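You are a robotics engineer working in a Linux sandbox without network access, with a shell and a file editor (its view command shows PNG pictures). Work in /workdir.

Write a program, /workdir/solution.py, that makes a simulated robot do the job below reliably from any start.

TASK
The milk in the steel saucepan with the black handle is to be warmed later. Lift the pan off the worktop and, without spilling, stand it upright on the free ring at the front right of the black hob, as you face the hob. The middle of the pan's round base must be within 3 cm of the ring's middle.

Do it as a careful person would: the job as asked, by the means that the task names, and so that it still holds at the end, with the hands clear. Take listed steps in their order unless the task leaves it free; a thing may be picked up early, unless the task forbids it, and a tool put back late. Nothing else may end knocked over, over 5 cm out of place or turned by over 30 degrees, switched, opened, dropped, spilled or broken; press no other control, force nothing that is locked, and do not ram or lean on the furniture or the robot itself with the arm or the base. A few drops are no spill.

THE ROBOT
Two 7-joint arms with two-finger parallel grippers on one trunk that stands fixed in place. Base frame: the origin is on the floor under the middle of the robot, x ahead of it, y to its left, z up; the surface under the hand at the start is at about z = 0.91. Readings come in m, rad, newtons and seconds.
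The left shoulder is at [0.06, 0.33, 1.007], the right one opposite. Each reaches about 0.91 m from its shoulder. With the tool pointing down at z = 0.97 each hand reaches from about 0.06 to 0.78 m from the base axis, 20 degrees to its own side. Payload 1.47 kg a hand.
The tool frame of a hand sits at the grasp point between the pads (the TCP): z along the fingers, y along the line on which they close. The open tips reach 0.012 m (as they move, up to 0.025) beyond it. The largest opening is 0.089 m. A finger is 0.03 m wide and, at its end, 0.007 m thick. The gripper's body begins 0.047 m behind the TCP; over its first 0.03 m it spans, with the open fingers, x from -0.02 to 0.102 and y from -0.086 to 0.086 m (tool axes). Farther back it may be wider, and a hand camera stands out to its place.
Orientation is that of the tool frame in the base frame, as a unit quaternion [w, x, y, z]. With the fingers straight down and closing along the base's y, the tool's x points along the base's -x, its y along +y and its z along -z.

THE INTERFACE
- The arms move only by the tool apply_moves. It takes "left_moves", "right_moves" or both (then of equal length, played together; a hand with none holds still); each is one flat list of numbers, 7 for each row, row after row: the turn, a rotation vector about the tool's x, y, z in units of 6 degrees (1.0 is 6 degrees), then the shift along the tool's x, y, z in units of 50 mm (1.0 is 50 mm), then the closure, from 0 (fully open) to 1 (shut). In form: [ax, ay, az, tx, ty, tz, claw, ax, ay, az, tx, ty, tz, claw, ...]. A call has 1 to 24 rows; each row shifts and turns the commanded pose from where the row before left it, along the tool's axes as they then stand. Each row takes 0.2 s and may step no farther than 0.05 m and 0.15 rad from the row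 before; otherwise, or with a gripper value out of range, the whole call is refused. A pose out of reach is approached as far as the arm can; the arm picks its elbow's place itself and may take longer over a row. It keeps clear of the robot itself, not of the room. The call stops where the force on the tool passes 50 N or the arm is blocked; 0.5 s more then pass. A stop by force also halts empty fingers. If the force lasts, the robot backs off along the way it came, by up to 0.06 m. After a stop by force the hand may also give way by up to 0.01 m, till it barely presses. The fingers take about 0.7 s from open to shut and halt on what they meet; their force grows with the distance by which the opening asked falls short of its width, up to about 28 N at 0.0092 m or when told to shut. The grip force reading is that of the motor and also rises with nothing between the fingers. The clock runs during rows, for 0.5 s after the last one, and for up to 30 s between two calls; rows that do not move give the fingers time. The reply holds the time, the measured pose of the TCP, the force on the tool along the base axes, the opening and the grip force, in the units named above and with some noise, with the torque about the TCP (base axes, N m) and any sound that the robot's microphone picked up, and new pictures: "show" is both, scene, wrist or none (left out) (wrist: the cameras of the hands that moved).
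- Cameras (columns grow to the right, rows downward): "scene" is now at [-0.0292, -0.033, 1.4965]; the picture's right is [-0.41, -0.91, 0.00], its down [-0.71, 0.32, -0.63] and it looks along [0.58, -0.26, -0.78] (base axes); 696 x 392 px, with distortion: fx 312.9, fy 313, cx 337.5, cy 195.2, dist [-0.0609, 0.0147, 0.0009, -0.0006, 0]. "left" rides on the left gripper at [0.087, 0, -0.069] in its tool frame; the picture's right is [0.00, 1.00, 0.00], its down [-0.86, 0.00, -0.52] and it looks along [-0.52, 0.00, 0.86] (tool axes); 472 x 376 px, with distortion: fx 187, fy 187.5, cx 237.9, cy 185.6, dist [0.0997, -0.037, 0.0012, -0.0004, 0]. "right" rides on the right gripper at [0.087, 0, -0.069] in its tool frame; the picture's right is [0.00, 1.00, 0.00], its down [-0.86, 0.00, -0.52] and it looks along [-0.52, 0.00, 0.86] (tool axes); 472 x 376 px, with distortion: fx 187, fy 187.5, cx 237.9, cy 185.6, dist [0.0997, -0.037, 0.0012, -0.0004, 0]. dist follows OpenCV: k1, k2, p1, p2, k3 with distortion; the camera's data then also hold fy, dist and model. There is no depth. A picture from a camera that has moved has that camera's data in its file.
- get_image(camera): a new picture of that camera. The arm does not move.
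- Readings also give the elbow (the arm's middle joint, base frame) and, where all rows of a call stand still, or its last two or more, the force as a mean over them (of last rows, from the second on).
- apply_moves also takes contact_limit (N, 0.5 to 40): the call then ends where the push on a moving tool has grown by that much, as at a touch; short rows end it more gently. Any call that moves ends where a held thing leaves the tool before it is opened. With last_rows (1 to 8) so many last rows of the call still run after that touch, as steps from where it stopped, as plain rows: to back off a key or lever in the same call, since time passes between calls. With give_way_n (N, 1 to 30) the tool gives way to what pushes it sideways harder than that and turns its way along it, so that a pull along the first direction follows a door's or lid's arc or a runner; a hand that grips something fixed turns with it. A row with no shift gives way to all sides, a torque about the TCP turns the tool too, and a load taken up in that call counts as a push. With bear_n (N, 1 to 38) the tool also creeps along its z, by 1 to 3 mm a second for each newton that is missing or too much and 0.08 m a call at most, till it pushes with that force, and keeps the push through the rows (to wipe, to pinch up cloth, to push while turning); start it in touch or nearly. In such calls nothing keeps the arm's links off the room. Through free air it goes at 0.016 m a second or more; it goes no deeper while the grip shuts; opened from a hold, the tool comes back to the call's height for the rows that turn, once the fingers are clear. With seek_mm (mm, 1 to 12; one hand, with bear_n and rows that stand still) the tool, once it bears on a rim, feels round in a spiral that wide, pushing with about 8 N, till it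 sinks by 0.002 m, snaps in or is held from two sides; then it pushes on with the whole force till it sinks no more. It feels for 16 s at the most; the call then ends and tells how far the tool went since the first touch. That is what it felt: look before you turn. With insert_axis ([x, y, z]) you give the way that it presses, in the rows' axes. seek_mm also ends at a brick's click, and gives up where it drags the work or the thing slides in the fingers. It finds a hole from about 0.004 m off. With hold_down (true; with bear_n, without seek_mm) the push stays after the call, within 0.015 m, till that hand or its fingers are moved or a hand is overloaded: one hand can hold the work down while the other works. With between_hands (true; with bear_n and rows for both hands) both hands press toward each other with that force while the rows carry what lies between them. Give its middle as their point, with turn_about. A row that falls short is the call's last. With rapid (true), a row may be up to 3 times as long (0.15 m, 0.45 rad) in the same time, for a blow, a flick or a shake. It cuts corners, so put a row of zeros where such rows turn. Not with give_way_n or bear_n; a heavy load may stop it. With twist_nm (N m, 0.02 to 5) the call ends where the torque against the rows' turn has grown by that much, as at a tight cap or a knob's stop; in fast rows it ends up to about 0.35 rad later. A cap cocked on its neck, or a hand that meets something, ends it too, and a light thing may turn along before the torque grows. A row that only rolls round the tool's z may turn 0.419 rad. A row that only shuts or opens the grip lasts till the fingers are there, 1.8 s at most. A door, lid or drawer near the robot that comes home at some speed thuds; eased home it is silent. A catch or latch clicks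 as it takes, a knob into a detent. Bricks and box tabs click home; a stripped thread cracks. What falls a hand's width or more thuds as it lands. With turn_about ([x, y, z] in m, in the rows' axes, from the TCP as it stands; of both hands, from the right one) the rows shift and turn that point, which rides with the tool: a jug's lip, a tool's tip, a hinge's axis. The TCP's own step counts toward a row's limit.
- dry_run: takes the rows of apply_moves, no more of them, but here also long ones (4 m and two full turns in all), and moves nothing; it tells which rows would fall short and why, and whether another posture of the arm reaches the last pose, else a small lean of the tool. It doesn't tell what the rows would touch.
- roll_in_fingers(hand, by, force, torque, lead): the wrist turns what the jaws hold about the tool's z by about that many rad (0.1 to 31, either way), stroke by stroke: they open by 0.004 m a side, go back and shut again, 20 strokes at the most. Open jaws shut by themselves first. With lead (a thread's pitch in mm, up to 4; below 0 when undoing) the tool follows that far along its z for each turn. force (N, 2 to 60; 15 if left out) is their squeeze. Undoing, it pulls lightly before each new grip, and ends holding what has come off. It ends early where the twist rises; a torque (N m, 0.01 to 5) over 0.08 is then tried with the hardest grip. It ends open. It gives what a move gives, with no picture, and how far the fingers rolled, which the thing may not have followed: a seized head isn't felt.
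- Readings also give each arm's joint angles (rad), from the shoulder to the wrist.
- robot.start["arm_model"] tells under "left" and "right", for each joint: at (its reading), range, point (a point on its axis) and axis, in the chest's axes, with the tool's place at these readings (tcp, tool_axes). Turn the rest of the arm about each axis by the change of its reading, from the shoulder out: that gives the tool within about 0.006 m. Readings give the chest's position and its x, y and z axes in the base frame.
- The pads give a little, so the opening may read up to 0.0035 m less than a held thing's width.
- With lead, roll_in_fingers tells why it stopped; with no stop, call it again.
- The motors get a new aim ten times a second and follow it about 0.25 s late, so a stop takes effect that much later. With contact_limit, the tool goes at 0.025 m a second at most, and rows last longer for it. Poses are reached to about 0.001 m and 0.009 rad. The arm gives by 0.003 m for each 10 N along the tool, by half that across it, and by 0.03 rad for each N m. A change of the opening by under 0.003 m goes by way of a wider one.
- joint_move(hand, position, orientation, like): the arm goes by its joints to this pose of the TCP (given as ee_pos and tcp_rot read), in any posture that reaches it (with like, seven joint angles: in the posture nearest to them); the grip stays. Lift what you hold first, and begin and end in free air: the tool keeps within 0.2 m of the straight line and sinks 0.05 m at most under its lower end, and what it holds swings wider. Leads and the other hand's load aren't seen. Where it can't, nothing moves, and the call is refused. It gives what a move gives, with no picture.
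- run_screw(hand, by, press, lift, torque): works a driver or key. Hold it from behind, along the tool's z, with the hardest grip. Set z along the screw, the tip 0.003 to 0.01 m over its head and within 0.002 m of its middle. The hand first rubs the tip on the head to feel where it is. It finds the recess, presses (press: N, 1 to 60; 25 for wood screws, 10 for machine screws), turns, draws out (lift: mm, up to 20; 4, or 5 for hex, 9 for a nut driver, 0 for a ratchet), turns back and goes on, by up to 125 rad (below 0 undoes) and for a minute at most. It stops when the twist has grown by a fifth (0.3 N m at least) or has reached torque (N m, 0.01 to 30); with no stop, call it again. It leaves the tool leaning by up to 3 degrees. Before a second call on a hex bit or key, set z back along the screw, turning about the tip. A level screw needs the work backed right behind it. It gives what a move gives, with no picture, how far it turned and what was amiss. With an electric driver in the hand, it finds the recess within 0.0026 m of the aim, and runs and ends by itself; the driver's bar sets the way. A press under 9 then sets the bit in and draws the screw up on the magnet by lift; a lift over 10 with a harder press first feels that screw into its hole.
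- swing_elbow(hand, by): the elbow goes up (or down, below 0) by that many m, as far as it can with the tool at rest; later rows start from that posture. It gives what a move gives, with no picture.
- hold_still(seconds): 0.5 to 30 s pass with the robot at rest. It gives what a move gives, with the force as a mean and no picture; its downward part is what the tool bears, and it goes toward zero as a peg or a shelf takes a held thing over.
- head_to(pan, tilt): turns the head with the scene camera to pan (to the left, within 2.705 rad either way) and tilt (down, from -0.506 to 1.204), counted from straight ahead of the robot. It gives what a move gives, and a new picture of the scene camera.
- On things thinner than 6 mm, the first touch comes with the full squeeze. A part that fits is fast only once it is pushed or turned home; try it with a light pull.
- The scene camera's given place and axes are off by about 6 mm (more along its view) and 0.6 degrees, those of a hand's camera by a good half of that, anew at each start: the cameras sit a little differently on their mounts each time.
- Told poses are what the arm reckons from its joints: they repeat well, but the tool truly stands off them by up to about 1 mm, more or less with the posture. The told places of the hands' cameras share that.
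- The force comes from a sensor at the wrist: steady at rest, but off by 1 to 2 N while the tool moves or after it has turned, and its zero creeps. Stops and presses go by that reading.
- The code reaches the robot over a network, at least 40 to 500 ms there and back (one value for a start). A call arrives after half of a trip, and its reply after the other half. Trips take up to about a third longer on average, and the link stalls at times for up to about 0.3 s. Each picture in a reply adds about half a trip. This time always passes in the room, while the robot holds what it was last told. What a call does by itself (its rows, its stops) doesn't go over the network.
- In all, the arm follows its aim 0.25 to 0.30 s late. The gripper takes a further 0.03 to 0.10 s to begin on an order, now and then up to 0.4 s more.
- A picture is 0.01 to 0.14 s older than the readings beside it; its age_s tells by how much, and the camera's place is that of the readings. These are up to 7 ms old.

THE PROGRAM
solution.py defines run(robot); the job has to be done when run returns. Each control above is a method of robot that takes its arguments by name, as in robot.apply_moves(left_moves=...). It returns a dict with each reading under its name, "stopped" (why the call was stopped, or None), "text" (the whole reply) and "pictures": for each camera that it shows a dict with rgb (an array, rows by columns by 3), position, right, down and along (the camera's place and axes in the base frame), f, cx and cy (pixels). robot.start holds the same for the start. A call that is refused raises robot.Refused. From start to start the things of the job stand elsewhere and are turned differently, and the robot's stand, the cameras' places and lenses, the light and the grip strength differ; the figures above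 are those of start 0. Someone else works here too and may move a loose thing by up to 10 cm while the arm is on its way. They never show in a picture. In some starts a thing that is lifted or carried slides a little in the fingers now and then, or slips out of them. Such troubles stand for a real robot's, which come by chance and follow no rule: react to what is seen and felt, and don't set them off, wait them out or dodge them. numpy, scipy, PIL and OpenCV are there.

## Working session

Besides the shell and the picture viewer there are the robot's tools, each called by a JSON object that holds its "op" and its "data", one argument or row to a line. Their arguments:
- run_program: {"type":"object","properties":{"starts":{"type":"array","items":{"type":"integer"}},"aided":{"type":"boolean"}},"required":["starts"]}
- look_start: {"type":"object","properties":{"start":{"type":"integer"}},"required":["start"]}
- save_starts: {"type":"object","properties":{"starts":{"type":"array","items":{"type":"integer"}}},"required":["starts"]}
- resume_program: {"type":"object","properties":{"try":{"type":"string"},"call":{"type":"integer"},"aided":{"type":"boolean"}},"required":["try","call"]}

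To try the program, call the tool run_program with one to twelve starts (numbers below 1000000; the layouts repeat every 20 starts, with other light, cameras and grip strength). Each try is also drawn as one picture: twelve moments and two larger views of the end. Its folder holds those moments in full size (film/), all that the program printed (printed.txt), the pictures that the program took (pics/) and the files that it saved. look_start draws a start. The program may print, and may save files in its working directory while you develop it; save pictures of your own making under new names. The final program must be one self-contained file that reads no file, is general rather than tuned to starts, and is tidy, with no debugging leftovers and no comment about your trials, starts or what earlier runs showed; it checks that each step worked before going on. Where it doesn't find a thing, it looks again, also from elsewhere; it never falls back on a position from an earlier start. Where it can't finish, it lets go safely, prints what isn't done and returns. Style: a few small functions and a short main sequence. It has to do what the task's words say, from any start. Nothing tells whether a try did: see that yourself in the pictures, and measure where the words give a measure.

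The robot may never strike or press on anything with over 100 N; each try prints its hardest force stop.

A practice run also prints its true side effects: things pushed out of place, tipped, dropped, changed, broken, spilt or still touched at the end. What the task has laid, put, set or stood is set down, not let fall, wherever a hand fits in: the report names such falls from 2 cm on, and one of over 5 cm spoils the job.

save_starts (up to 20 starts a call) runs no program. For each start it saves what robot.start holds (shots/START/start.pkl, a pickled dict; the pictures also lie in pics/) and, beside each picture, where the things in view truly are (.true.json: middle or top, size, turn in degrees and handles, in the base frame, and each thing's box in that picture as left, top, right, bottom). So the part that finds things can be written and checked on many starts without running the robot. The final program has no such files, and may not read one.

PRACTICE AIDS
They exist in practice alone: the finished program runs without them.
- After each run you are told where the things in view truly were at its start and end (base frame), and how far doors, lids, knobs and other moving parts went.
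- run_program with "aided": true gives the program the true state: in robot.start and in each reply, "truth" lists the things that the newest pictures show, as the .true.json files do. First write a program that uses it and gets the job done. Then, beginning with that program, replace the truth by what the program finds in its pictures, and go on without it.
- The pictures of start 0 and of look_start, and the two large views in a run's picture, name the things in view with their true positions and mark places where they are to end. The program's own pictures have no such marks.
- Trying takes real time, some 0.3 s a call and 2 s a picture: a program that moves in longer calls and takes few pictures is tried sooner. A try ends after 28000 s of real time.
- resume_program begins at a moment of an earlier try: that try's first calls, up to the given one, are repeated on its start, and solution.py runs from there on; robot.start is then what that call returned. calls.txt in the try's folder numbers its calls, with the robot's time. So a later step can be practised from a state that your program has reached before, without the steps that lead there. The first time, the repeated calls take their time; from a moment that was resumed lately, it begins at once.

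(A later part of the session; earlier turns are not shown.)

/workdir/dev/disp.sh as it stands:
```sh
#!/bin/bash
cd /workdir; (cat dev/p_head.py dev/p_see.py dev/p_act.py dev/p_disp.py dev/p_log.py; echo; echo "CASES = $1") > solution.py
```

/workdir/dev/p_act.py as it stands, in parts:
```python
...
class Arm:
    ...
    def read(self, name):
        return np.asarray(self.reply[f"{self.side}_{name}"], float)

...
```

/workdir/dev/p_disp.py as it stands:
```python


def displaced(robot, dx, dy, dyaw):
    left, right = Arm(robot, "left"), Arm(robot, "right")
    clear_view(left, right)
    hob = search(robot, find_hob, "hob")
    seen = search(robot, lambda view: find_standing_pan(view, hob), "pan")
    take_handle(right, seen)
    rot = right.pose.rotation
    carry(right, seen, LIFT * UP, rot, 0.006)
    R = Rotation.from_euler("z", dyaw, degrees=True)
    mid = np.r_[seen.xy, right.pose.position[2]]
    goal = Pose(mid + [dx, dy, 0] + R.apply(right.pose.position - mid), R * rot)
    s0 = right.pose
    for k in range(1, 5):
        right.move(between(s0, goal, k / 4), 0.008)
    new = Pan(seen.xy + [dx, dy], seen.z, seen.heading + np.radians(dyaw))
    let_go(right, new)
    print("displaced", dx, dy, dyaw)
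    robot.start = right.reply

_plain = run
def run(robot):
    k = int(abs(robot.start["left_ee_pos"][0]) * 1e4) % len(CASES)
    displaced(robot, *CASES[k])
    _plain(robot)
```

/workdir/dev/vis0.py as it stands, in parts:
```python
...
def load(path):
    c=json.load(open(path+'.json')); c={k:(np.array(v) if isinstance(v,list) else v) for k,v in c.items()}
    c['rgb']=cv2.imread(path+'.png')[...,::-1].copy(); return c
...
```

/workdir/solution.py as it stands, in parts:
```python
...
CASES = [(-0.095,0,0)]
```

View /workdir/runs/018_start16/film.png

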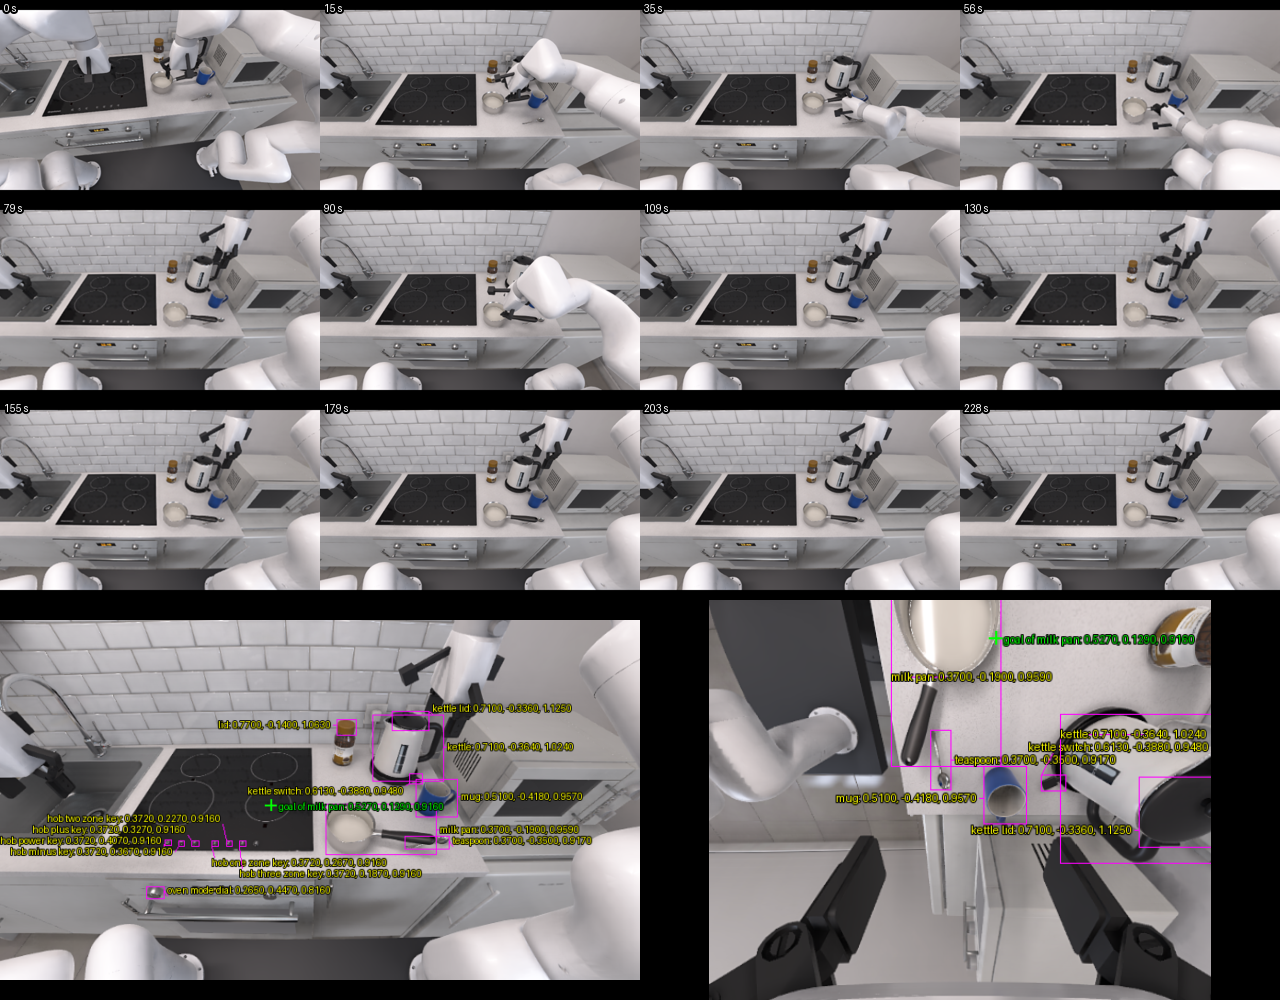

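```bash
cd /workdir; grep 'set_down<let_go' runs/018_start16/log.txt | cut -c1-330 | sed -n '1,4p;14,17p'; grep -v 'set_down<let_go' runs/018_start6/log.txt | cut -c1-200 | sed -n '27,36p;50,70p'; grep -m1 'would meet' runs/018_start16/log.txt; cat dev/ik.py
```

```text
 51.7 set_down<let_go apply_moves [1,5] p[0.392,-0.24,1.006] F[-1.4,-0.6,-6.5] T[-0.59,0.02,0.09] gap 0.0196/28.0 q[-0.8,-0.5,0.3,3.2,-1.1,-1.2,-1.2]
 52.6 set_down<let_go apply_moves [1,5] p[0.392,-0.24,1.005] F[0.0,0.6,-6.1] T[-0.71,0.16,-0.08] gap 0.0196/28.0 q[-0.8,-0.5,0.4,3.2,-1.0,-1.2,-1.2]
 54.2 set_down<let_go apply_moves [1,5] p[0.392,-0.24,1.006] F[0.1,0.0,-6.6] T[-0.66,0.13,0.03] gap 0.0196/27.8 q[-0.8,-0.5,0.4,3.2,-1.1,-1.2,-1.2] TXT right hand out of reach,approached as far as the arm can: row 1 (row 1: the arm would meet the robot's body; short by 0.003 m and 0.0 rad)
 55.1 set_down<let_go apply_moves [1,5] p[0.392,-0.24,1.007] F[-0.2,0.2,-6.0] T[-0.71,0.17,-0.04] gap 0.0196/28.3 q[-0.8,-0.5,0.4,3.2,-1.1,-1.2,-1.2] TXT right hand out of reach,approached as far as the arm can: row 1 (row 1: the arm would meet the robot's body; short by 0.007 m and 0.0 rad)
 63.5 set_down<let_go apply_moves [2,5] p[0.392,-0.24,1.007] F[0.1,0.1,-6.2] T[-0.68,0.16,0.0] gap 0.0196/27.9 q[-0.8,-0.5,0.4,3.2,-1.1,-1.2,-1.2] TXT right hand out of reach,approached as far as the arm can: row 1 (row 1: the arm would meet the robot's body; short by 0.016 m and 0.0 rad)
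 64.3 set_down<let_go apply_moves [2,5] p[0.392,-0.24,1.007] F[-0.1,0.1,-6.3] T[-0.68,0.15,-0.02] gap 0.0196/28.0 q[-0.8,-0.5,0.4,3.2,-1.1,-1.2,-1.2] TXT right hand out of reach,approached as far as the arm can: row 1 (row 1: the arm would meet the robot's body; short by 0.017 m and 0.0 rad)
 68.4 set_down<let_go apply_moves [10,5] p[0.392,-0.24,1.006] F[-0.2,-1.1,-2.7] T[-0.04,-0.02,0.02] gap 0.0521/1.5 q[-0.8,-0.5,0.4,3.2,-1.1,-1.2,-1.2] TXT right hand out of reach,approached as far as the arm can: row 4 (row 4: the arm would meet the robot's body; short by 0.003 m and 0.0 rad)
 41.6 grip<take_handle apply_moves [3] p[0.492,-0.277,0.975] F[-0.1,-0.1,-0.6] T[0.06,-0.24,-0.08] gap 0.0192/27.9 q[0.1,0.1,-0.5,2.8,-0.9,-1.2,-1.5]
 44.1 carry<displaced apply_moves [9] p[0.492,-0.278,1.009] F[-0.1,-0.1,-7.1] T[-0.59,-0.07,0.0] gap 0.0192/27.9 q[0.1,-0.1,-0.5,2.8,-1.0,-1.0,-1.4]
 45.7 displaced<run apply_moves [5] p[0.468,-0.278,1.009] F[-0.3,0.0,-7.2] T[-0.59,-0.09,-0.02] gap 0.0192/28.1 q[0.0,-0.1,-0.5,2.9,-1.1,-1.0,-1.4]
 47.5 displaced<run apply_moves [5] p[0.444,-0.278,1.01] F[-0.3,0.1,-6.6] T[-0.62,-0.03,-0.01] gap 0.0192/28.1 q[0.0,-0.2,-0.5,3.0,-1.2,-1.0,-1.4]
 49.1 displaced<run apply_moves [5] p[0.421,-0.279,1.008] F[-0.4,0.0,-7.0] T[-0.61,-0.06,-0.03] gap 0.0192/27.8 q[-0.0,-0.3,-0.6,3.0,-1.2,-1.0,-1.4]
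 50.8 displaced<run apply_moves [5] p[0.397,-0.278,1.01] F[0.0,0.1,-6.8] T[-0.62,-0.03,-0.02] gap 0.0192/28.1 q[-0.1,-0.4,-0.6,3.1,-1.3,-0.9,-1.4]
 69.3 grip<set_down apply_moves [8] p[0.396,-0.277,0.975] F[0.2,-0.1,-0.1] T[0.01,0.0,0.03] gap 0.0516/0.0 q[-0.0,-0.2,-0.6,3.1,-1.2,-1.1,-1.6]
 -1.0 can_reach<draw_back dry_run [1] right hand would fall short: row 1 (row 1: joint 4 at its end (1 is at the shoulder); short by 0.063 m and 0.0 rad; no clear posture reaches the last 
 -1.0 can_reach<draw_back dry_run [1] every row is in reach
 71.4 draw_back<let_go apply_moves [6] p[0.322,-0.277,0.986] F[0.2,-0.1,0.6] T[-0.03,0.08,0.02] gap 0.0516/0.0 q[-0.5,-0.8,-0.3,3.0,-2.1,-0.8,-0.5]
 -1.0 check_unmoved<measure_closely get_image ['scene']
      dbg {'rim': 0.513, 'find_rim1': [0.405, -0.153]}
 92.7 measure_closely<take_handle hold_still [0.5] p[0.349,-0.212,1.104] F[0.2,0.3,2.8] T[-0.14,0.13,-0.01] gap 0.0884/0.0 q[0.3,-0.9,-0.0,2.5,0.2,1.2,-1.5]
 -1.0 measure_closely<take_handle get_image ['right']
      dbg {'pads': [0.663, -0.3, -0.459, 3.239], 'pan': [0.387, 0.738, 0.563], 'find_pan2': [0.4, -0.161, -90.383]}
 -1.0 can_reach<rise dry_run [1] every row is in reach
 95.9 rise<turn_sideways apply_moves [6] p[0.349,-0.212,1.241] F[0.4,0.5,3.0] T[-0.18,0.16,-0.02] gap 0.0884/0.1 q[0.3,-0.7,-0.0,2.0,0.2,1.5,-1.4]
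100.1 swing<turn_sideways joint_move ['right'] p[0.345,-0.306,1.24] F[-0.4,-0.2,-0.4] T[0.04,-0.07,-0.01] gap 0.0884/0.1 q[-0.1,-0.6,-0.5,2.2,-2.1,-1.2,-0.1]
 -1.0 can_reach<plan_way_in dry_run [2] every row is in reach
110.3 take_handle<run apply_moves [9,5] p[0.349,-0.301,1.004] F[0.5,0.2,1.0] T[-0.07,0.15,0.0] gap 0.0884/0.0 q[-0.2,-0.7,-0.6,3.0,-2.1,-0.7,-0.5]
 -1.0 check_unmoved<take_handle get_image ['scene']
      dbg {'rim': 0.552, 'find_rim1': [0.405, -0.153]}
112.4 grip<take_handle apply_moves [3] p[0.349,-0.301,1.004] F[0.7,0.3,1.0] T[-0.06,0.16,0.0] gap 0.0516/0.1 q[-0.2,-0.7,-0.6,3.0,-2.1,-0.7,-0.5]
115.4 take_handle<run apply_moves [3,5] p[0.397,-0.28,0.975] F[-0.3,-0.1,-0.6] T[0.04,-0.08,-0.01] gap 0.0516/0.0 q[0.6,-1.5,-1.7,3.1,-2.1,0.2,-1.2]
 -1.0 check_unmoved<take_handle get_image ['scene']
      dbg {'rim': 0.526, 'find_rim1': [0.404, -0.153]}
117.4 grip<take_handle apply_moves [3] p[0.397,-0.28,0.976] F[0.1,-0.1,2.6] T[0.01,-0.26,0.01] gap 0.0196/27.9 q[0.6,-1.5,-1.7,3.1,-2.1,0.2,-1.2]
119.9 carry<bring_over_ring apply_moves [9] p[0.396,-0.28,1.008] F[-0.2,-0.2,-7.0] T[-0.65,0.01,0.03] gap 0.0196/27.4 q[0.6,-1.4,-1.4,3.1,-1.9,0.2,-1.3]
122.9 carry<bring_over_ring apply_moves [12] p[0.438,-0.2,1.011] F[-0.4,-0.4,-7.0] T[-0.64,-0.01,0.04] gap 0.0196/27.8 q[1.2,-1.6,-1.4,2.9,-2.3,0.6,-0.7]
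126.1 carry<bring_over_ring apply_moves [12] p[0.481,-0.12,1.008] F[-0.2,-0.3,-6.8] T[-0.64,0.07,0.01] gap 0.02/28.4 q[1.7,-1.6,-1.4,2.8,-2.5,1.0,-0.4]
129.2 carry<bring_over_ring apply_moves [12] p[0.523,-0.041,1.006] F[-0.3,-0.4,-6.9] T[-0.63,0.06,0.03] gap 0.02/27.5 q[2.1,-1.5,-1.4,2.6,-2.6,1.1,-0.3]
 54.2 set_down<let_go apply_moves [1,5] p[0.392,-0.24,1.006] F[0.1,0.0,-6.6] T[-0.66,0.13,0.03] gap 0.0196/27.8 q[-0.8,-0.5,0.4,3.2,-1.1,-1.2,-1.2] TXT right hand out of reach,approached as far as the arm can: row 1 (row 1: the arm would meet the robot's body; short by 0.003 m and 0.0 rad)
import numpy as np, pickle
from scipy.spatial.transform import Rotation as Rot
from scipy.optimize import least_squares
S=pickle.load(open('/workdir/shots/0/start.pkl','rb'))
def fk(q,h='right',pts=False):
    m=S['arm_model'][h]; R=np.eye(3); t=np.array([0,0,1.007]); P=[]
    for a,p,ax,qi in zip(m['at'],m['point'],m['axis'],q):
        ax=np.array(ax)/np.linalg.norm(ax); p=np.array(p); P.append(R@p+t)
        Ri=Rot.from_rotvec(ax*(qi-a)).as_matrix()
        t=t+R@(p-Ri@p); R=R@Ri
    out=(R@np.array(m['tcp'])+t, R@np.array(m['tool_axes']).T)
    return out+(np.array(P),) if pts else out
def ik(p,R,q0,h='right',w=0.01):
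    lo,hi=np.array(S['arm_model'][h]['range']).T
    def f(q,w,qq):
        a,b=fk(q,h); return np.r_[(a-p)*3,Rot.from_matrix(b@R.T).as_rotvec(),w*(q-qq)]
    r=least_squares(f,np.clip(q0,lo+.06,hi-.06),bounds=(lo+.05,hi-.05),args=(w,q0))
    return r.x,np.linalg.norm(r.fun[:6])
def side(theta,head=-np.pi/2,slope=np.radians(15)):
    u=np.array([np.cos(head),np.sin(head),0]); up=np.array([0,0,1.])
    h=u*np.cos(slope)+up*np.sin(slope); n=up*np.cos(slope)-u*np.sin(slope); f=np.cross(up,u)
    z=f*np.cos(theta)-n*np.sin(theta)
    return np.c_[h,np.cross(z,h),z]
if __name__=='__main__':
    np.set_printoptions(precision=2,suppress=True,linewidth=200)
    rng=np.random.default_rng(0)
    lo,hi=np.array(S['arm_model']['right']['range']).T
    for p in ([0.49,-0.28,0.975],[0.53,0.02,1.0]):
        print(p); out=[]
        for k in range(40):
            q,e=ik(np.array(p),side(np.radians(25)),rng.uniform(lo,hi))
            if e<0.003:
                P=fk(q,pts=True)[2]
                if P[3][2]>1.15: out.append((q,P))
        for q,P in sorted(out,key=lambda a:a[0][6]): print(q,'elbow',P[3],'wrist',P[5])
```

```bash
cd /workdir; ls runs/018_start6; ls runs | wc -l; grep -h TRUE runs/*/log.txt | awk '{print $2,$3}' | sed -E 's/\[.*//' | sort | uniq -c; grep -l 'no longer' runs/*/printed.txt; cat runs/*/printed.txt | grep -E 'Starting over|Not done' | sort | uniq -c; python3 - <<'E'
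import pickle,numpy as np
S=pickle.load(open('/workdir/shots/0/start.pkl','rb'))
m=S['arm_model']['right']
print(m)
E
```

```text
calls.txt
film
film.png
log.txt
pics
printed.txt
solution.py
71
     48 hob front
    603 milk pan
runs/008_start104/printed.txt
runs/016_start29/printed.txt
      1 Not done: it found no way there; nothing moved.
      1 Not done: the pan stands 22.8 cm from the middle of the ring.
      1 Not done: the pan stands 28.1 cm from the middle of the ring.
      6 Starting over: the handle is out of reach.
      1 Starting over: the pan has slipped in the fingers.
      7 Starting over: the pan is no longer where it was.
{'at': [1.70274, -0.60982, -0.93864, 1.68075, -0.49724, 1.81968, -2.41257], 'range': [[-3.05433, 3.05433], [-2.02458, 2.05949], [-3.05433, 3.05433], [-0.05236, 3.15905], [-3.05433, 3.05433], [-1.65806, 3.10669], [-3.05433, 3.05433]], 'point': [[0.06, -0.33, 0.0], [0.06, -0.33, 0.0], [0.0821, -0.4964, 0.2402], [0.1207, -0.4656, 0.2579], [0.3805, -0.2834, 0.4084], [0.3805, -0.2834, 0.4084], [0.4373, -0.2329, 0.3114]], 'axis': [[0.0, 0.0, 1.0], [-0.9913, -0.1315, 0.0], [0.0753, -0.5678, 0.8197], [-0.6727, 0.5779, 0.4621], [0.7233, 0.645, 0.2464], [-0.6655, 0.7464, -0.0003], [0.0003, -0.0001, -1.0]], 'slides': [False, False, False, False, False, False, False], 'tcp': [0.4373, -0.2329, 0.1616], 'tool_axes': [[-1.0, 0.0009, -0.0003], [0.0009, 1.0, -0.0001], [0.0003, -0.0001, -1.0]]}
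```

```bash
cd /workdir; python3 - <<'E'
import pickle
for s in range(20):
    S=pickle.load(open(f'shots/{s}/start.pkl','rb')); print(s,S['left_ee_pos'],end=' | ')
E
python3 - <<'E'
import re
p='/workdir/dev/p_disp.py'
s=open(p).read()
s=s.replace('''    k = int(abs(robot.start["left_ee_pos"][0]) * 1e4) % len(CASES)
    displaced(robot, *CASES[k])''','''    k = min(CASES, key=lambda s: np.linalg.norm(np.array(HANDS[s]) - robot.start["left_ee_pos"]))
    displaced(robot, *CASES[k])''')
import pickle
H={s_:list(map(float,pickle.load(open(f'/workdir/shots/{s_}/start.pkl','rb'))['left_ee_pos'])) for s_ in range(20)}
s+='\nHANDS = %r\n'%H
open(p,'w').write(s)
E
dev/disp.sh '{1:(0.034,0.294,0),13:(0.09,0.02,0),9:(0,0.09,0),11:(0,0.03,-20),10:(0.05,0.05,15)}'
```

```text
0 [0.367, 0.1347, 1.1374] | 1 [0.3741, 0.1144, 1.1534] | 2 [0.327, 0.2158, 1.1552] | 3 [0.368, 0.136, 1.1577] | 4 [0.3469, 0.1811, 1.1663] | 5 [0.3531, 0.1693, 1.1409] | 6 [0.383, 0.0786, 1.1387] | 7 [0.3447, 0.1862, 1.1781] | 8 [0.3682, 0.135, 1.1773] | 9 [0.3535, 0.1686, 1.1492] | 10 [0.3559, 0.163, 1.1364] | 11 [0.3714, 0.1228, 1.1374] | 12 [0.3786, 0.0961, 1.1808] | 13 [0.3607, 0.1526, 1.1566] | 14 [0.3494, 0.1775, 1.2089] | 15 [0.3628, 0.1477, 1.1564] | 16 [0.3581, 0.1585, 1.144] | 17 [0.3498, 0.1765, 1.1427] | 18 [0.3618, 0.1495, 1.214] | 19 [0.3487, 0.1788, 1.2255] | 
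```

{"op": "run_program", "data": {
  "starts": [1,13,9,11,10]
}}

```text
start 1: the program ran to its end; ended at 168 s after 94 calls; force stops 0; side effects: none; picture: runs/019_start1/film.png
truly, at the start (base frame, m): milk pan middle [0.486, -0.189, 0.959], turned -90.0 degrees; hob front right ring top [0.527, 0.129, 0.916], turned -90.0 degrees; hob four zone key middle [0.372, 0.147, 0.916], slid to -0.0 (shut 0.0, open 0.002); hob three zone key middle [0.372, 0.187, 0.916], slid to -0.0 (shut 0.0, open 0.002); hob two zone key middle [0.372, 0.227, 0.916], slid to -0.0 (shut 0.0, open 0.002); hob one zone key middle [0.372, 0.267, 0.916], slid to -0.0 (shut 0.0, open 0.002); teaspoon middle [0.37, -0.35, 0.917], turned -80.0 degrees; hob plus key middle [0.372, 0.327, 0.916], slid to -0.0 (shut 0.0, open 0.002); mug middle [0.51, -0.418, 0.957], turned -90.0 degrees; hob minus key middle [0.372, 0.367, 0.916], slid to -0.0 (shut 0.0, open 0.002); oven temperature dial middle [0.265, 0.107, 0.816], turned to 0.0 degrees (shut 0.0, open 260.0); hob power key middle [0.372, 0.407, 0.916], slid to -0.0 (shut 0.0, open 0.002); kettle switch middle [0.613, -0.388, 0.948], turned to 0.0 degrees (shut 0.0, open 14.0); kettle lid middle [0.71, -0.336, 1.125], turned to -0.0 degrees (shut 0.0, open 82.0); kettle middle [0.71, -0.364, 1.024], turned -90.0 degrees; lid middle [0.77, -0.14, 1.063], turned -90.0 degrees
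truly, at the end (base frame, m): milk pan middle [0.521, 0.052, 0.965], turned -92.0 degrees; hob front right ring top [0.527, 0.129, 0.916], turned -90.0 degrees; hob power key middle [0.372, 0.407, 0.916], slid to -0.0 (shut 0.0, open 0.002); kettle lid middle [0.71, -0.336, 1.125], turned to -0.0 degrees (shut 0.0, open 82.0); hob minus key middle [0.372, 0.367, 0.916], slid to -0.0 (shut 0.0, open 0.002); hob plus key middle [0.372, 0.327, 0.916], slid to -0.0 (shut 0.0, open 0.002); mug middle [0.51, -0.418, 0.957], turned -90.0 degrees; teaspoon middle [0.37, -0.35, 0.917], turned -80.0 degrees; hob one zone key middle [0.372, 0.267, 0.916], slid to -0.0 (shut 0.0, open 0.002); kettle switch middle [0.613, -0.388, 0.948], turned to 0.0 degrees (shut 0.0, open 14.0); oven mode dial middle [0.265, 0.447, 0.816], turned to 0.0 degrees (shut 0.0, open 270.0); hob two zone key middle [0.372, 0.227, 0.916], slid to -0.0 (shut 0.0, open 0.002); kettle middle [0.71, -0.364, 1.024], turned -90.0 degrees; lid middle [0.77, -0.14, 1.063], turned -90.0 degrees; hob three zone key middle [0.372, 0.187, 0.916], slid to -0.0 (shut 0.0, open 0.002)
truly, parts that move: hob four zone key slides from 0 (shut) to 2 (open) mm: -0 at the start, -0 to -0 on the way, -0 at the end; hob three zone key slides from 0 (shut) to 2 (open) mm: -0 at the start, -0 to -0 on the way, -0 at the end; hob two zone key slides from 0 (shut) to 2 (open) mm: -0 at the start, -0 to -0 on the way, -0 at the end; hob one zone key slides from 0 (shut) to 2 (open) mm: -0 at the start, -0 to -0 on the way, -0 at the end; hob plus key slides from 0 (shut) to 2 (open) mm: -0 at the start, -0 to -0 on the way, -0 at the end; hob minus key slides from 0 (shut) to 2 (open) mm: -0 at the start, -0 to -0 on the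 way, -0 at the end; oven temperature dial turns from 0 (shut) to 260 (open) degrees: 0 at the start, 0 to 0 on the way, 0 at the end; hob power key slides from 0 (shut) to 2 (open) mm: -0 at the start, -0 to -0 on the way, -0 at the end
displaced 0.034 0.294 0
Done: the pan stands 1 mm from the middle of the ring.

start 13: the program ran to its end; ended at 174 s after 95 calls; force stops 0; side effects: none; picture: runs/019_start13/film.png
truly, at the start (base frame, m): milk pan middle [0.625, -0.177, 0.959], turned -90.0 degrees; hob front right ring top [0.627, 0.129, 0.916], turned -90.0 degrees; hob four zone key middle [0.472, 0.146, 0.916], slid to -0.0 (shut 0.0, open 0.002); hob three zone key middle [0.472, 0.186, 0.916], slid to -0.0 (shut 0.0, open 0.002); hob two zone key middle [0.472, 0.226, 0.916], slid to -0.0 (shut 0.0, open 0.002); hob one zone key middle [0.472, 0.266, 0.916], slid to -0.0 (shut 0.0, open 0.002); hob plus key middle [0.472, 0.326, 0.916], slid to -0.0 (shut 0.0, open 0.002); hob minus key middle [0.472, 0.366, 0.916], slid to -0.0 (shut 0.0, open 0.002); oven temperature dial middle [0.365, 0.107, 0.816], turned to 0.0 degrees (shut 0.0, open 260.0); hob power key middle [0.472, 0.406, 0.916], slid to -0.0 (shut 0.0, open 0.002); teaspoon middle [0.47, -0.35, 0.917], turned -80.0 degrees; mug middle [0.61, -0.418, 0.957], turned -90.0 degrees; oven mode dial middle [0.365, 0.447, 0.816], turned to 0.0 degrees (shut 0.0, open 270.0)
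truly, at the end (base frame, m): milk pan middle [0.619, 0.054, 0.965], turned -93.0 degrees; hob front right ring top [0.627, 0.129, 0.916], turned -90.0 degrees; hob power key middle [0.472, 0.406, 0.916], slid to -0.0 (shut 0.0, open 0.002); hob minus key middle [0.472, 0.366, 0.916], slid to -0.0 (shut 0.0, open 0.002); teaspoon middle [0.47, -0.35, 0.917], turned -80.0 degrees; hob plus key middle [0.472, 0.326, 0.916], slid to -0.0 (shut 0.0, open 0.002); mug middle [0.61, -0.418, 0.957], turned -90.0 degrees; oven mode dial middle [0.365, 0.447, 0.816], turned to 0.0 degrees (shut 0.0, open 270.0); hob one zone key middle [0.472, 0.266, 0.916], slid to -0.0 (shut 0.0, open 0.002); kettle lid middle [0.81, -0.336, 1.125], turned to -0.0 degrees (shut 0.0, open 82.0); hob two zone key middle [0.472, 0.226, 0.916], slid to -0.0 (shut 0.0, open 0.002)
truly, parts that move: hob four zone key slides from 0 (shut) to 2 (open) mm: -0 at the start, -0 to -0 on the way, -0 at the end; hob three zone key slides from 0 (shut) to 2 (open) mm: -0 at the start, -0 to -0 on the way, -0 at the end; hob two zone key slides from 0 (shut) to 2 (open) mm: -0 at the start, -0 to -0 on the way, -0 at the end; hob one zone key slides from 0 (shut) to 2 (open) mm: -0 at the start, -0 to -0 on the way, -0 at the end; hob plus key slides from 0 (shut) to 2 (open) mm: -0 at the start, -0 to -0 on the way, -0 at the end; hob minus key slides from 0 (shut) to 2 (open) mm: -0 at the start, -0 to -0 on the way, -0 at the end; oven temperature dial turns from 0 (shut) to 260 (open) degrees: 0 at the start, 0 to 0 on the way, 0 at the end; hob power key slides from 0 (shut) to 2 (open) mm: -0 at the start, -0 to -0 on the way, -0 at the end
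displaced 0.09 0.02 0
Done: the pan stands 4 mm from the middle of the ring.

start 9: the program ran to its end; ended at 163 s after 98 calls; force stops 0; side effects: none; picture: runs/019_start9/film.png
truly, at the start (base frame, m): milk pan middle [0.556, -0.164, 0.959], turned -90.0 degrees; hob front right ring top [0.576, 0.129, 0.916], turned -90.0 degrees; hob three zone key middle [0.422, 0.187, 0.916], slid to -0.0 (shut 0.0, open 0.002); hob four zone key middle [0.422, 0.147, 0.916], slid to -0.0 (shut 0.0, open 0.002); hob two zone key middle [0.422, 0.227, 0.916], slid to -0.0 (shut 0.0, open 0.002); hob one zone key middle [0.422, 0.267, 0.916], slid to -0.0 (shut 0.0, open 0.002); hob plus key middle [0.422, 0.327, 0.916], slid to -0.0 (shut 0.0, open 0.002); hob minus key middle [0.422, 0.367, 0.916], slid to -0.0 (shut 0.0, open 0.002); hob power key middle [0.422, 0.407, 0.916], slid to -0.0 (shut 0.0, open 0.002); oven temperature dial middle [0.315, 0.107, 0.816], turned to 0.0 degrees (shut 0.0, open 260.0); teaspoon middle [0.42, -0.35, 0.917], turned -80.0 degrees; mug middle [0.56, -0.418, 0.957], turned -90.0 degrees; oven mode dial middle [0.315, 0.447, 0.816], turned to 0.0 degrees (shut 0.0, open 270.0); kettle lid middle [0.761, -0.335, 1.125], turned to -0.0 degrees (shut 0.0, open 82.0)
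truly, at the end (base frame, m): milk pan middle [0.569, 0.051, 0.965], turned -93.0 degrees; hob front right ring top [0.576, 0.129, 0.916], turned -90.0 degrees; hob power key middle [0.422, 0.407, 0.916], slid to -0.0 (shut 0.0, open 0.002); hob minus key middle [0.422, 0.367, 0.916], slid to -0.0 (shut 0.0, open 0.002); hob plus key middle [0.422, 0.327, 0.916], slid to -0.0 (shut 0.0, open 0.002); teaspoon middle [0.42, -0.35, 0.917], turned -80.0 degrees; kettle lid middle [0.761, -0.335, 1.125], turned to -0.0 degrees (shut 0.0, open 82.0); mug middle [0.56, -0.418, 0.957], turned -90.0 degrees; hob one zone key middle [0.422, 0.267, 0.916], slid to -0.0 (shut 0.0, open 0.002); oven mode dial middle [0.315, 0.447, 0.816], turned to 0.0 degrees (shut 0.0, open 270.0); hob two zone key middle [0.422, 0.227, 0.916], slid to -0.0 (shut 0.0, open 0.002); kettle switch middle [0.663, -0.387, 0.948], turned to 0.0 degrees (shut 0.0, open 14.0); hob three zone key middle [0.422, 0.187, 0.916], slid to -0.0 (shut 0.0, open 0.002)
truly, parts that move: hob three zone key slides from 0 (shut) to 2 (open) mm: -0 at the start, -0 to -0 on the way, -0 at the end; hob four zone key slides from 0 (shut) to 2 (open) mm: -0 at the start, -0 to -0 on the way, -0 at the end; hob two zone key slides from 0 (shut) to 2 (open) mm: -0 at the start, -0 to -0 on the way, -0 at the end; hob one zone key slides from 0 (shut) to 2 (open) mm: -0 at the start, -0 to -0 on the way, -0 at the end; hob plus key slides from 0 (shut) to 2 (open) mm: -0 at the start, -0 to -0 on the way, -0 at the end; hob minus key slides from 0 (shut) to 2 (open) mm: -0 at the start, -0 to -0 on the way, -0 at the end; hob power key slides from 0 (shut) to 2 (open) mm: -0 at the start, -0 to -0 on the way, -0 at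 the end; oven temperature dial turns from 0 (shut) to 260 (open) degrees: 0 at the start, 0 to 0 on the way, 0 at the end
displaced 0 0.09 0
Done: the pan stands 3 mm from the middle of the ring.

start 11: the program ran to its end; ended at 169 s after 92 calls; force stops 0; side effects: none; picture: runs/019_start11/film.png
truly, at the start (base frame, m): milk pan middle [0.536, -0.197, 0.959], turned -90.0 degrees; hob front right ring top [0.577, 0.129, 0.916], turned -90.0 degrees; hob four zone key middle [0.422, 0.146, 0.916], slid to -0.0 (shut 0.0, open 0.002); hob three zone key middle [0.422, 0.186, 0.916], slid to -0.0 (shut 0.0, open 0.002); hob two zone key middle [0.422, 0.226, 0.916], slid to -0.0 (shut 0.0, open 0.002); hob one zone key middle [0.422, 0.266, 0.916], slid to -0.0 (shut 0.0, open 0.002); hob plus key middle [0.422, 0.326, 0.916], slid to -0.0 (shut 0.0, open 0.002); oven temperature dial middle [0.315, 0.107, 0.816], turned to 0.0 degrees (shut 0.0, open 260.0); hob minus key middle [0.422, 0.366, 0.916], slid to -0.0 (shut 0.0, open 0.002); hob power key middle [0.422, 0.406, 0.916], slid to -0.0 (shut 0.0, open 0.002); teaspoon middle [0.42, -0.35, 0.917], turned -80.0 degrees; mug middle [0.56, -0.418, 0.957], turned -90.0 degrees
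truly, at the end (base frame, m): milk pan middle [0.548, 0.056, 0.965], turned -112.0 degrees; hob front right ring top [0.577, 0.129, 0.916], turned -90.0 degrees; hob power key middle [0.422, 0.406, 0.916], slid to -0.0 (shut 0.0, open 0.002); hob minus key middle [0.422, 0.366, 0.916], slid to -0.0 (shut 0.0, open 0.002); hob plus key middle [0.422, 0.326, 0.916], slid to -0.0 (shut 0.0, open 0.002); teaspoon middle [0.42, -0.35, 0.917], turned -80.0 degrees; kettle lid middle [0.76, -0.336, 1.125], turned to -0.0 degrees (shut 0.0, open 82.0); mug middle [0.56, -0.418, 0.957], turned -90.0 degrees; hob one zone key middle [0.422, 0.266, 0.916], slid to -0.0 (shut 0.0, open 0.002); oven mode dial middle [0.315, 0.447, 0.816], turned to 0.0 degrees (shut 0.0, open 270.0); hob two zone key middle [0.422, 0.226, 0.916], slid to -0.0 (shut 0.0, open 0.002); kettle switch middle [0.663, -0.388, 0.948], turned to 0.0 degrees (shut 0.0, open 14.0); hob three zone key middle [0.422, 0.186, 0.916], slid to -0.0 (shut 0.0, open 0.002)
truly, parts that move: hob four zone key slides from 0 (shut) to 2 (open) mm: -0 at the start, -0 to -0 on the way, -0 at the end; hob three zone key slides from 0 (shut) to 2 (open) mm: -0 at the start, -0 to -0 on the way, -0 at the end; hob two zone key slides from 0 (shut) to 2 (open) mm: -0 at the start, -0 to -0 on the way, -0 at the end; hob one zone key slides from 0 (shut) to 2 (open) mm: -0 at the start, -0 to -0 on the way, -0 at the end; hob plus key slides from 0 (shut) to 2 (open) mm: -0 at the start, -0 to -0 on the way, -0 at the end; oven temperature dial turns from 0 (shut) to 260 (open) degrees: 0 at the start, 0 to 0 on the way, 0 at the end; hob minus key slides from 0 (shut) to 2 (open) mm: -0 at the start, -0 to -0 on the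 way, -0 at the end; hob power key slides from 0 (shut) to 2 (open) mm: -0 at the start, -0 to -0 on the way, -0 at the end
displaced 0 0.03 -20
Done: the pan stands 3 mm from the middle of the ring.

start 10: the program ran to its end; ended at 171 s after 94 calls; force stops 0; side effects: spilled 14 ml or g; something was spilt; picture: runs/019_start10/film.png
truly, at the start (base frame, m): milk pan middle [0.548, -0.165, 0.959], turned -90.0 degrees; hob front right ring top [0.577, 0.129, 0.916], turned -90.0 degrees; hob four zone key middle [0.422, 0.146, 0.916], slid to -0.0 (shut 0.0, open 0.002); hob three zone key middle [0.422, 0.186, 0.916], slid to -0.0 (shut 0.0, open 0.002); hob two zone key middle [0.422, 0.226, 0.916], slid to -0.0 (shut 0.0, open 0.002); hob one zone key middle [0.422, 0.266, 0.916], slid to -0.0 (shut 0.0, open 0.002); hob plus key middle [0.422, 0.326, 0.916], slid to -0.0 (shut 0.0, open 0.002); hob minus key middle [0.422, 0.366, 0.916], slid to -0.0 (shut 0.0, open 0.002); oven temperature dial middle [0.315, 0.107, 0.816], turned to 0.0 degrees (shut 0.0, open 260.0); hob power key middle [0.422, 0.406, 0.916], slid to -0.0 (shut 0.0, open 0.002); teaspoon middle [0.42, -0.35, 0.917], turned -80.0 degrees; mug middle [0.56, -0.418, 0.957], turned -90.0 degrees; oven mode dial middle [0.315, 0.447, 0.816], turned to 0.0 degrees (shut 0.0, open 270.0)
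truly, at the end (base frame, m): milk pan middle [0.564, 0.054, 0.965], turned -104.0 degrees; hob front right ring top [0.577, 0.129, 0.916], turned -90.0 degrees; hob power key middle [0.422, 0.406, 0.916], slid to -0.0 (shut 0.0, open 0.002); hob minus key middle [0.422, 0.366, 0.916], slid to -0.0 (shut 0.0, open 0.002); hob plus key middle [0.422, 0.326, 0.916], slid to -0.0 (shut 0.0, open 0.002); teaspoon middle [0.42, -0.35, 0.917], turned -80.0 degrees; kettle lid middle [0.76, -0.336, 1.125], turned to -0.0 degrees (shut 0.0, open 82.0); mug middle [0.567, -0.421, 0.957], turned -89.0 degrees; hob one zone key middle [0.422, 0.266, 0.916], slid to -0.0 (shut 0.0, open 0.002); oven mode dial middle [0.315, 0.447, 0.816], turned to 0.0 degrees (shut 0.0, open 270.0); hob two zone key middle [0.422, 0.226, 0.916], slid to -0.0 (shut 0.0, open 0.002); kettle switch middle [0.663, -0.388, 0.948], turned to 0.0 degrees (shut 0.0, open 14.0); hob three zone key middle [0.422, 0.186, 0.916], slid to -0.0 (shut 0.0, open 0.002)
truly, parts that move: hob four zone key slides from 0 (shut) to 2 (open) mm: -0 at the start, -0 to -0 on the way, -0 at the end; hob three zone key slides from 0 (shut) to 2 (open) mm: -0 at the start, -0 to -0 on the way, -0 at the end; hob two zone key slides from 0 (shut) to 2 (open) mm: -0 at the start, -0 to -0 on the way, -0 at the end; hob one zone key slides from 0 (shut) to 2 (open) mm: -0 at the start, -0 to -0 on the way, -0 at the end; hob plus key slides from 0 (shut) to 2 (open) mm: -0 at the start, -0 to -0 on the way, -0 at the end; hob minus key slides from 0 (shut) to 2 (open) mm: -0 at the start, -0 to -0 on the way, -0 at the end; oven temperature dial turns from 0 (shut) to 260 (open) degrees: 0 at the start, 0 to 0 on the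 way, 0 at the end; hob power key slides from 0 (shut) to 2 (open) mm: -0 at the start, -0 to -0 on the way, -0 at the end
displaced 0.05 0.05 15
Done: the pan stands 9 mm from the middle of the ring.
```

```bash
cd /workdir; cut -c1-215 runs/019_start10/log.txt | sed -n '24,62p'; echo ...; grep -E 'find_pan|carry|grip<|STOP' runs/019_start10/log.txt | cut -c1-200 | tail -22
```

```text
 41.5 take_handle<displaced apply_moves [3,5] p[0.547,-0.208,0.976] F[-0.2,-0.4,0.4] T[-0.01,0.03,0.05] gap 0.052/0.0 q[0.0,0.2,-0.1,2.7,-0.6,-1.0,-1.5]
 -1.0 check_unmoved<take_handle get_image ['scene']
      dbg {'rim': 0.486, 'find_rim1': [0.563, -0.089]}
 43.8 grip<take_handle apply_moves [3] p[0.546,-0.208,0.975] F[-0.3,-0.6,0.4] T[-0.05,-0.06,0.11] gap 0.0192/22.4 q[0.0,0.2,-0.1,2.7,-0.6,-1.0,-1.5]
 46.3 carry<displaced apply_moves [9] p[0.547,-0.208,1.01] F[-0.6,-0.3,-5.7] T[-0.67,0.08,0.01] gap 0.0192/23.0 q[0.0,0.0,-0.1,2.7,-0.7,-0.9,-1.4]
 48.1 displaced<run apply_moves [5] p[0.568,-0.196,1.008] F[0.2,-0.3,-1.3] T[-0.78,0.08,0.06] gap 0.0256/21.2 q[-0.0,0.1,-0.1,2.6,-0.8,-0.9,-1.4]
 50.6 displaced<run apply_moves [5] p[0.587,-0.182,1.013] F[0.3,0.0,-5.9] T[-0.7,0.06,0.03] gap 0.0196/23.5 q[-0.0,0.2,-0.1,2.5,-0.9,-0.9,-1.3]
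 53.2 displaced<run apply_moves [5] p[0.609,-0.169,1.01] F[-0.3,-0.1,-5.6] T[-0.72,0.02,-0.01] gap 0.0196/23.5 q[-0.0,0.3,-0.0,2.3,-1.0,-0.9,-1.2]
 54.9 displaced<run apply_moves [5] p[0.63,-0.157,1.01] F[0.6,0.6,-5.5] T[-0.77,0.02,0.0] gap 0.0196/23.6 q[-0.0,0.4,-0.0,2.2,-1.1,-0.9,-1.2]
 55.9 set_down<let_go apply_moves [1,5] p[0.63,-0.157,1.007] F[-0.6,0.3,-6.6] T[-0.64,-0.16,-0.1] gap 0.0196/23.5 q[-0.0,0.4,-0.0,2.2,-1.1,-0.9,-1.2]
 56.8 set_down<let_go apply_moves [1,5] p[0.629,-0.157,1.005] F[0.2,0.2,-6.3] T[-0.66,-0.08,0.01] gap 0.0196/23.0 q[-0.0,0.4,-0.0,2.2,-1.1,-0.9,-1.2]
 57.8 set_down<let_go apply_moves [1,5] p[0.63,-0.156,1.002] F[0.4,0.2,-5.9] T[-0.71,-0.04,0.0] gap 0.0196/22.9 q[-0.0,0.4,-0.0,2.2,-1.1,-0.9,-1.2]
 58.7 set_down<let_go apply_moves [1,5] p[0.63,-0.157,1.002] F[0.0,0.2,-6.3] T[-0.66,-0.1,-0.01] gap 0.0196/23.2 q[-0.0,0.4,-0.0,2.2,-1.1,-0.9,-1.2]
 59.8 set_down<let_go apply_moves [1,5] p[0.63,-0.156,1.005] F[-0.4,0.0,-6.5] T[-0.6,-0.11,0.03] gap 0.0196/23.2 q[-0.0,0.4,-0.0,2.2,-1.1,-0.9,-1.2]
 60.9 set_down<let_go apply_moves [1,5] p[0.632,-0.158,1.003] F[-0.2,0.1,-6.5] T[-0.63,-0.1,-0.03] gap 0.0196/22.9 q[-0.0,0.4,-0.0,2.2,-1.1,-0.9,-1.2]
 62.1 set_down<let_go apply_moves [1,5] p[0.633,-0.158,1.002] F[-0.4,-0.6,-6.3] T[-0.63,-0.11,0.05] gap 0.0196/22.9 q[-0.0,0.4,-0.0,2.2,-1.1,-0.9,-1.2] STOP stopped in row 1 (right hand): the arm was blocked (forear
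 63.4 set_down<let_go apply_moves [1,5] p[0.634,-0.158,1.008] F[-0.4,0.2,-6.2] T[-0.67,-0.1,-0.06] gap 0.0196/23.3 q[-0.0,0.4,-0.0,2.2,-1.0,-1.0,-1.2]
 64.5 set_down<let_go apply_moves [1,5] p[0.635,-0.158,1.01] F[0.3,0.2,-6.2] T[-0.68,-0.07,0.0] gap 0.0196/22.9 q[-0.0,0.4,-0.0,2.2,-1.0,-1.0,-1.2] STOP stopped in row 1 (right hand): the arm was blocked (forearm on
 66.4 set_down<let_go apply_moves [1,5] p[0.637,-0.159,1.011] F[0.2,-0.2,-6.2] T[-0.66,-0.07,0.03] gap 0.0196/22.9 q[-0.0,0.4,-0.0,2.2,-1.0,-1.0,-1.2] STOP stopped in row 1 (right hand): the arm was blocked (forearm
 68.2 set_down<let_go apply_moves [2,5] p[0.638,-0.16,1.01] F[-0.2,0.2,-6.2] T[-0.66,-0.09,-0.05] gap 0.0196/22.9 q[-0.0,0.4,-0.0,2.2,-1.0,-0.9,-1.2] STOP stopped in row 2 (right hand): the arm was blocked (forearm 
 70.0 set_down<let_go apply_moves [2,5] p[0.637,-0.159,1.009] F[0.3,-0.1,-6.5] T[-0.61,-0.11,0.03] gap 0.0196/22.6 q[-0.0,0.4,-0.0,2.2,-1.0,-1.0,-1.2] STOP stopped in row 2 (right hand): the arm was blocked (forearm
 71.7 set_down<let_go apply_moves [2,5] p[0.639,-0.16,1.012] F[-0.1,0.1,-6.3] T[-0.66,-0.08,-0.01] gap 0.0196/23.2 q[-0.0,0.4,-0.0,2.2,-1.0,-1.0,-1.3] STOP stopped in row 2 (right hand): the arm was blocked (forearm
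 73.5 set_down<let_go apply_moves [2,5] p[0.642,-0.162,1.014] F[0.2,-0.4,-6.3] T[-0.61,-0.06,0.05] gap 0.0196/22.6 q[-0.0,0.4,-0.0,2.2,-1.0,-1.0,-1.3] STOP stopped in row 2 (right hand): the arm was blocked (forearm
 75.3 set_down<let_go apply_moves [2,5] p[0.642,-0.163,1.016] F[-0.3,0.5,-6.2] T[-0.65,-0.07,-0.09] gap 0.0196/23.2 q[-0.0,0.4,-0.0,2.2,-1.0,-1.0,-1.3] STOP stopped in row 2 (right hand): the arm was blocked (forear
 78.0 grip<set_down apply_moves [8] p[0.642,-0.162,1.015] F[-0.2,0.0,-2.8] T[-0.05,-0.01,-0.04] gap 0.052/1.1 q[-0.0,0.4,-0.0,2.2,-1.0,-1.0,-1.3]
 80.7 set_down<let_go apply_moves [14,5] p[0.639,-0.161,1.012] F[-0.1,0.2,-2.9] T[-0.02,0.0,0.01] gap 0.052/0.8 q[-0.0,0.4,-0.0,2.2,-1.0,-1.0,-1.3] STOP stopped in row 10 (right hand): the arm was blocked (forearm o
 -1.0 can_reach<draw_back dry_run [1] every row is in reach
 82.9 draw_back<let_go apply_moves [6] p[0.567,-0.181,1.021] F[0.0,0.2,-3.2] T[-0.04,-0.05,-0.06] gap 0.0524/1.8 q[-0.1,0.2,-0.1,2.4,-1.0,-1.0,-1.3]
 -1.0 can_reach<rise dry_run [1] every row is in reach
 85.7 rise<stand_by apply_moves [9] p[0.567,-0.182,1.24] F[0.5,1.0,0.0] T[-0.04,0.04,-0.01] gap 0.0516/0.2 q[-0.1,0.2,-0.1,1.5,-1.8,-1.3,-0.3]
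 90.3 swing<stand_by joint_move ['right'] p[0.42,-0.27,1.281] F[2.1,-0.7,-2.7] T[0.12,0.34,-0.06] gap 0.0516/0.0 q[0.1,-0.1,0.0,1.2,0.0,2.0,-1.4]
 92.1 grip<let_go apply_moves [3] p[0.419,-0.27,1.281] F[2.2,-0.6,-2.5] T[0.12,0.34,-0.06] gap 0.0888/0.1 q[0.1,-0.1,0.0,1.2,0.0,2.0,-1.4]
 93.0 clear_view<run apply_moves [1]
 -1.0 can_reach<rise dry_run [1] every row is in reach
 94.2 rise<stand_by apply_moves [1] p[0.419,-0.27,1.281] F[2.0,-0.6,-2.3] T[0.11,0.33,-0.05] gap 0.0888/0.1 q[0.1,-0.1,0.0,1.2,0.0,2.0,-1.4]
 95.2 swing<stand_by joint_move ['right'] p[0.419,-0.27,1.281] F[2.2,-0.5,-2.5] T[0.11,0.36,-0.05] gap 0.0888/0.1 q[0.1,-0.1,0.0,1.2,0.0,2.0,-1.4]
 96.3 search<run head_to [0.0,0.8]
      dbg {'ring': [0.801, 0.293], 'find_hob1': [0.586, 0.132]}
 99.2 search<run head_to [0.0,0.8]
...
 64.5 set_down<let_go apply_moves [1,5] p[0.635,-0.158,1.01] F[0.3,0.2,-6.2] T[-0.68,-0.07,0.0] gap 0.0196/22.9 q[-0.0,0.4,-0.0,2.2,-1.0,-1.0,-1.2] STOP stopped in row 1 (right hand): the arm was bloc
 66.4 set_down<let_go apply_moves [1,5] p[0.637,-0.159,1.011] F[0.2,-0.2,-6.2] T[-0.66,-0.07,0.03] gap 0.0196/22.9 q[-0.0,0.4,-0.0,2.2,-1.0,-1.0,-1.2] STOP stopped in row 1 (right hand): the arm was b
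 68.2 set_down<let_go apply_moves [2,5] p[0.638,-0.16,1.01] F[-0.2,0.2,-6.2] T[-0.66,-0.09,-0.05] gap 0.0196/22.9 q[-0.0,0.4,-0.0,2.2,-1.0,-0.9,-1.2] STOP stopped in row 2 (right hand): the arm was bl
 70.0 set_down<let_go apply_moves [2,5] p[0.637,-0.159,1.009] F[0.3,-0.1,-6.5] T[-0.61,-0.11,0.03] gap 0.0196/22.6 q[-0.0,0.4,-0.0,2.2,-1.0,-1.0,-1.2] STOP stopped in row 2 (right hand): the arm was b
 71.7 set_down<let_go apply_moves [2,5] p[0.639,-0.16,1.012] F[-0.1,0.1,-6.3] T[-0.66,-0.08,-0.01] gap 0.0196/23.2 q[-0.0,0.4,-0.0,2.2,-1.0,-1.0,-1.3] STOP stopped in row 2 (right hand): the arm was b
 73.5 set_down<let_go apply_moves [2,5] p[0.642,-0.162,1.014] F[0.2,-0.4,-6.3] T[-0.61,-0.06,0.05] gap 0.0196/22.6 q[-0.0,0.4,-0.0,2.2,-1.0,-1.0,-1.3] STOP stopped in row 2 (right hand): the arm was b
 75.3 set_down<let_go apply_moves [2,5] p[0.642,-0.163,1.016] F[-0.3,0.5,-6.2] T[-0.65,-0.07,-0.09] gap 0.0196/23.2 q[-0.0,0.4,-0.0,2.2,-1.0,-1.0,-1.3] STOP stopped in row 2 (right hand): the arm was 
 78.0 grip<set_down apply_moves [8] p[0.642,-0.162,1.015] F[-0.2,0.0,-2.8] T[-0.05,-0.01,-0.04] gap 0.052/1.1 q[-0.0,0.4,-0.0,2.2,-1.0,-1.0,-1.3]
 80.7 set_down<let_go apply_moves [14,5] p[0.639,-0.161,1.012] F[-0.1,0.2,-2.9] T[-0.02,0.0,0.01] gap 0.052/0.8 q[-0.0,0.4,-0.0,2.2,-1.0,-1.0,-1.3] STOP stopped in row 10 (right hand): the arm was blo
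 92.1 grip<let_go apply_moves [3] p[0.419,-0.27,1.281] F[2.2,-0.6,-2.5] T[0.12,0.34,-0.06] gap 0.0888/0.1 q[0.1,-0.1,0.0,1.2,0.0,2.0,-1.4]
      dbg {'pan': [0.46, 0.722, 0.591], 'find_pan1': [0.563, -0.094, -94.615], 'rim': 0.473, 'find_rim3': [0.563, -0.094]}
      dbg {'pads': [0.604, -1.329, 2.481, 1.296], 'pan': [0.315, 0.683, 0.499], 'find_pan2': [0.552, -0.093, -96.0]}
124.2 grip<take_handle apply_moves [3] p[0.487,-0.228,1.004] F[0.2,-0.8,-0.4] T[0.08,-0.05,0.1] gap 0.0516/0.0 q[-0.1,-0.4,0.0,2.9,-0.8,-0.6,-1.1]
129.7 grip<take_handle apply_moves [3] p[0.537,-0.211,0.975] F[0.2,0.3,0.8] T[-0.13,-0.11,-0.08] gap 0.0192/23.4 q[-0.2,0.1,0.3,2.8,-0.3,-1.0,-1.7]
132.2 carry<bring_over_ring apply_moves [9] p[0.537,-0.211,1.009] F[-0.1,-0.3,-5.7] T[-0.63,0.15,0.04] gap 0.0192/22.8 q[-0.2,-0.0,0.3,2.8,-0.4,-0.9,-1.5]
135.0 carry<bring_over_ring apply_moves [10] p[0.544,-0.136,1.009] F[-0.5,0.2,-6.2] T[-0.64,0.12,-0.05] gap 0.0192/23.1 q[-0.0,0.0,0.4,2.7,0.0,-0.9,-1.7]
137.8 carry<bring_over_ring apply_moves [10] p[0.552,-0.06,1.01] F[-0.4,0.2,-6.0] T[-0.64,0.15,-0.04] gap 0.0192/22.9 q[0.2,0.2,0.5,2.5,0.4,-0.9,-2.0]
141.3 carry<bring_over_ring apply_moves [10] p[0.561,0.015,1.009] F[-0.6,-0.1,-0.1] T[-0.63,0.15,-0.03] gap 0.0196/23.2 q[0.3,0.3,0.6,2.3,0.7,-0.9,-2.3]
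143.2 carry<bring_over_ring apply_moves [3] p[0.551,0.006,1.009] F[-0.6,0.1,0.0] T[-0.65,0.18,-0.03] gap 0.0196/22.5 q[0.3,0.3,0.6,2.4,0.7,-0.9,-2.2]
157.1 grip<set_down apply_moves [8] p[0.551,0.007,0.984] F[0.1,-0.3,0.0] T[0.01,0.01,0.04] gap 0.0516/0.1 q[0.3,0.4,0.6,2.4,0.6,-1.0,-2.1]
167.4 grip<let_go apply_moves [3] p[0.42,-0.27,1.28] F[3.1,0.2,-1.6] T[-0.01,0.5,-0.05] gap 0.0884/0.0 q[0.3,-0.1,-0.1,1.2,-0.0,2.0,-1.4]
      dbg {'pan': [0.679, 0.588, 0.633], 'find_pan1': [0.597, 0.134, -101.26], 'rim': 0.73, 'find_rim3': [0.595, 0.131]}
```

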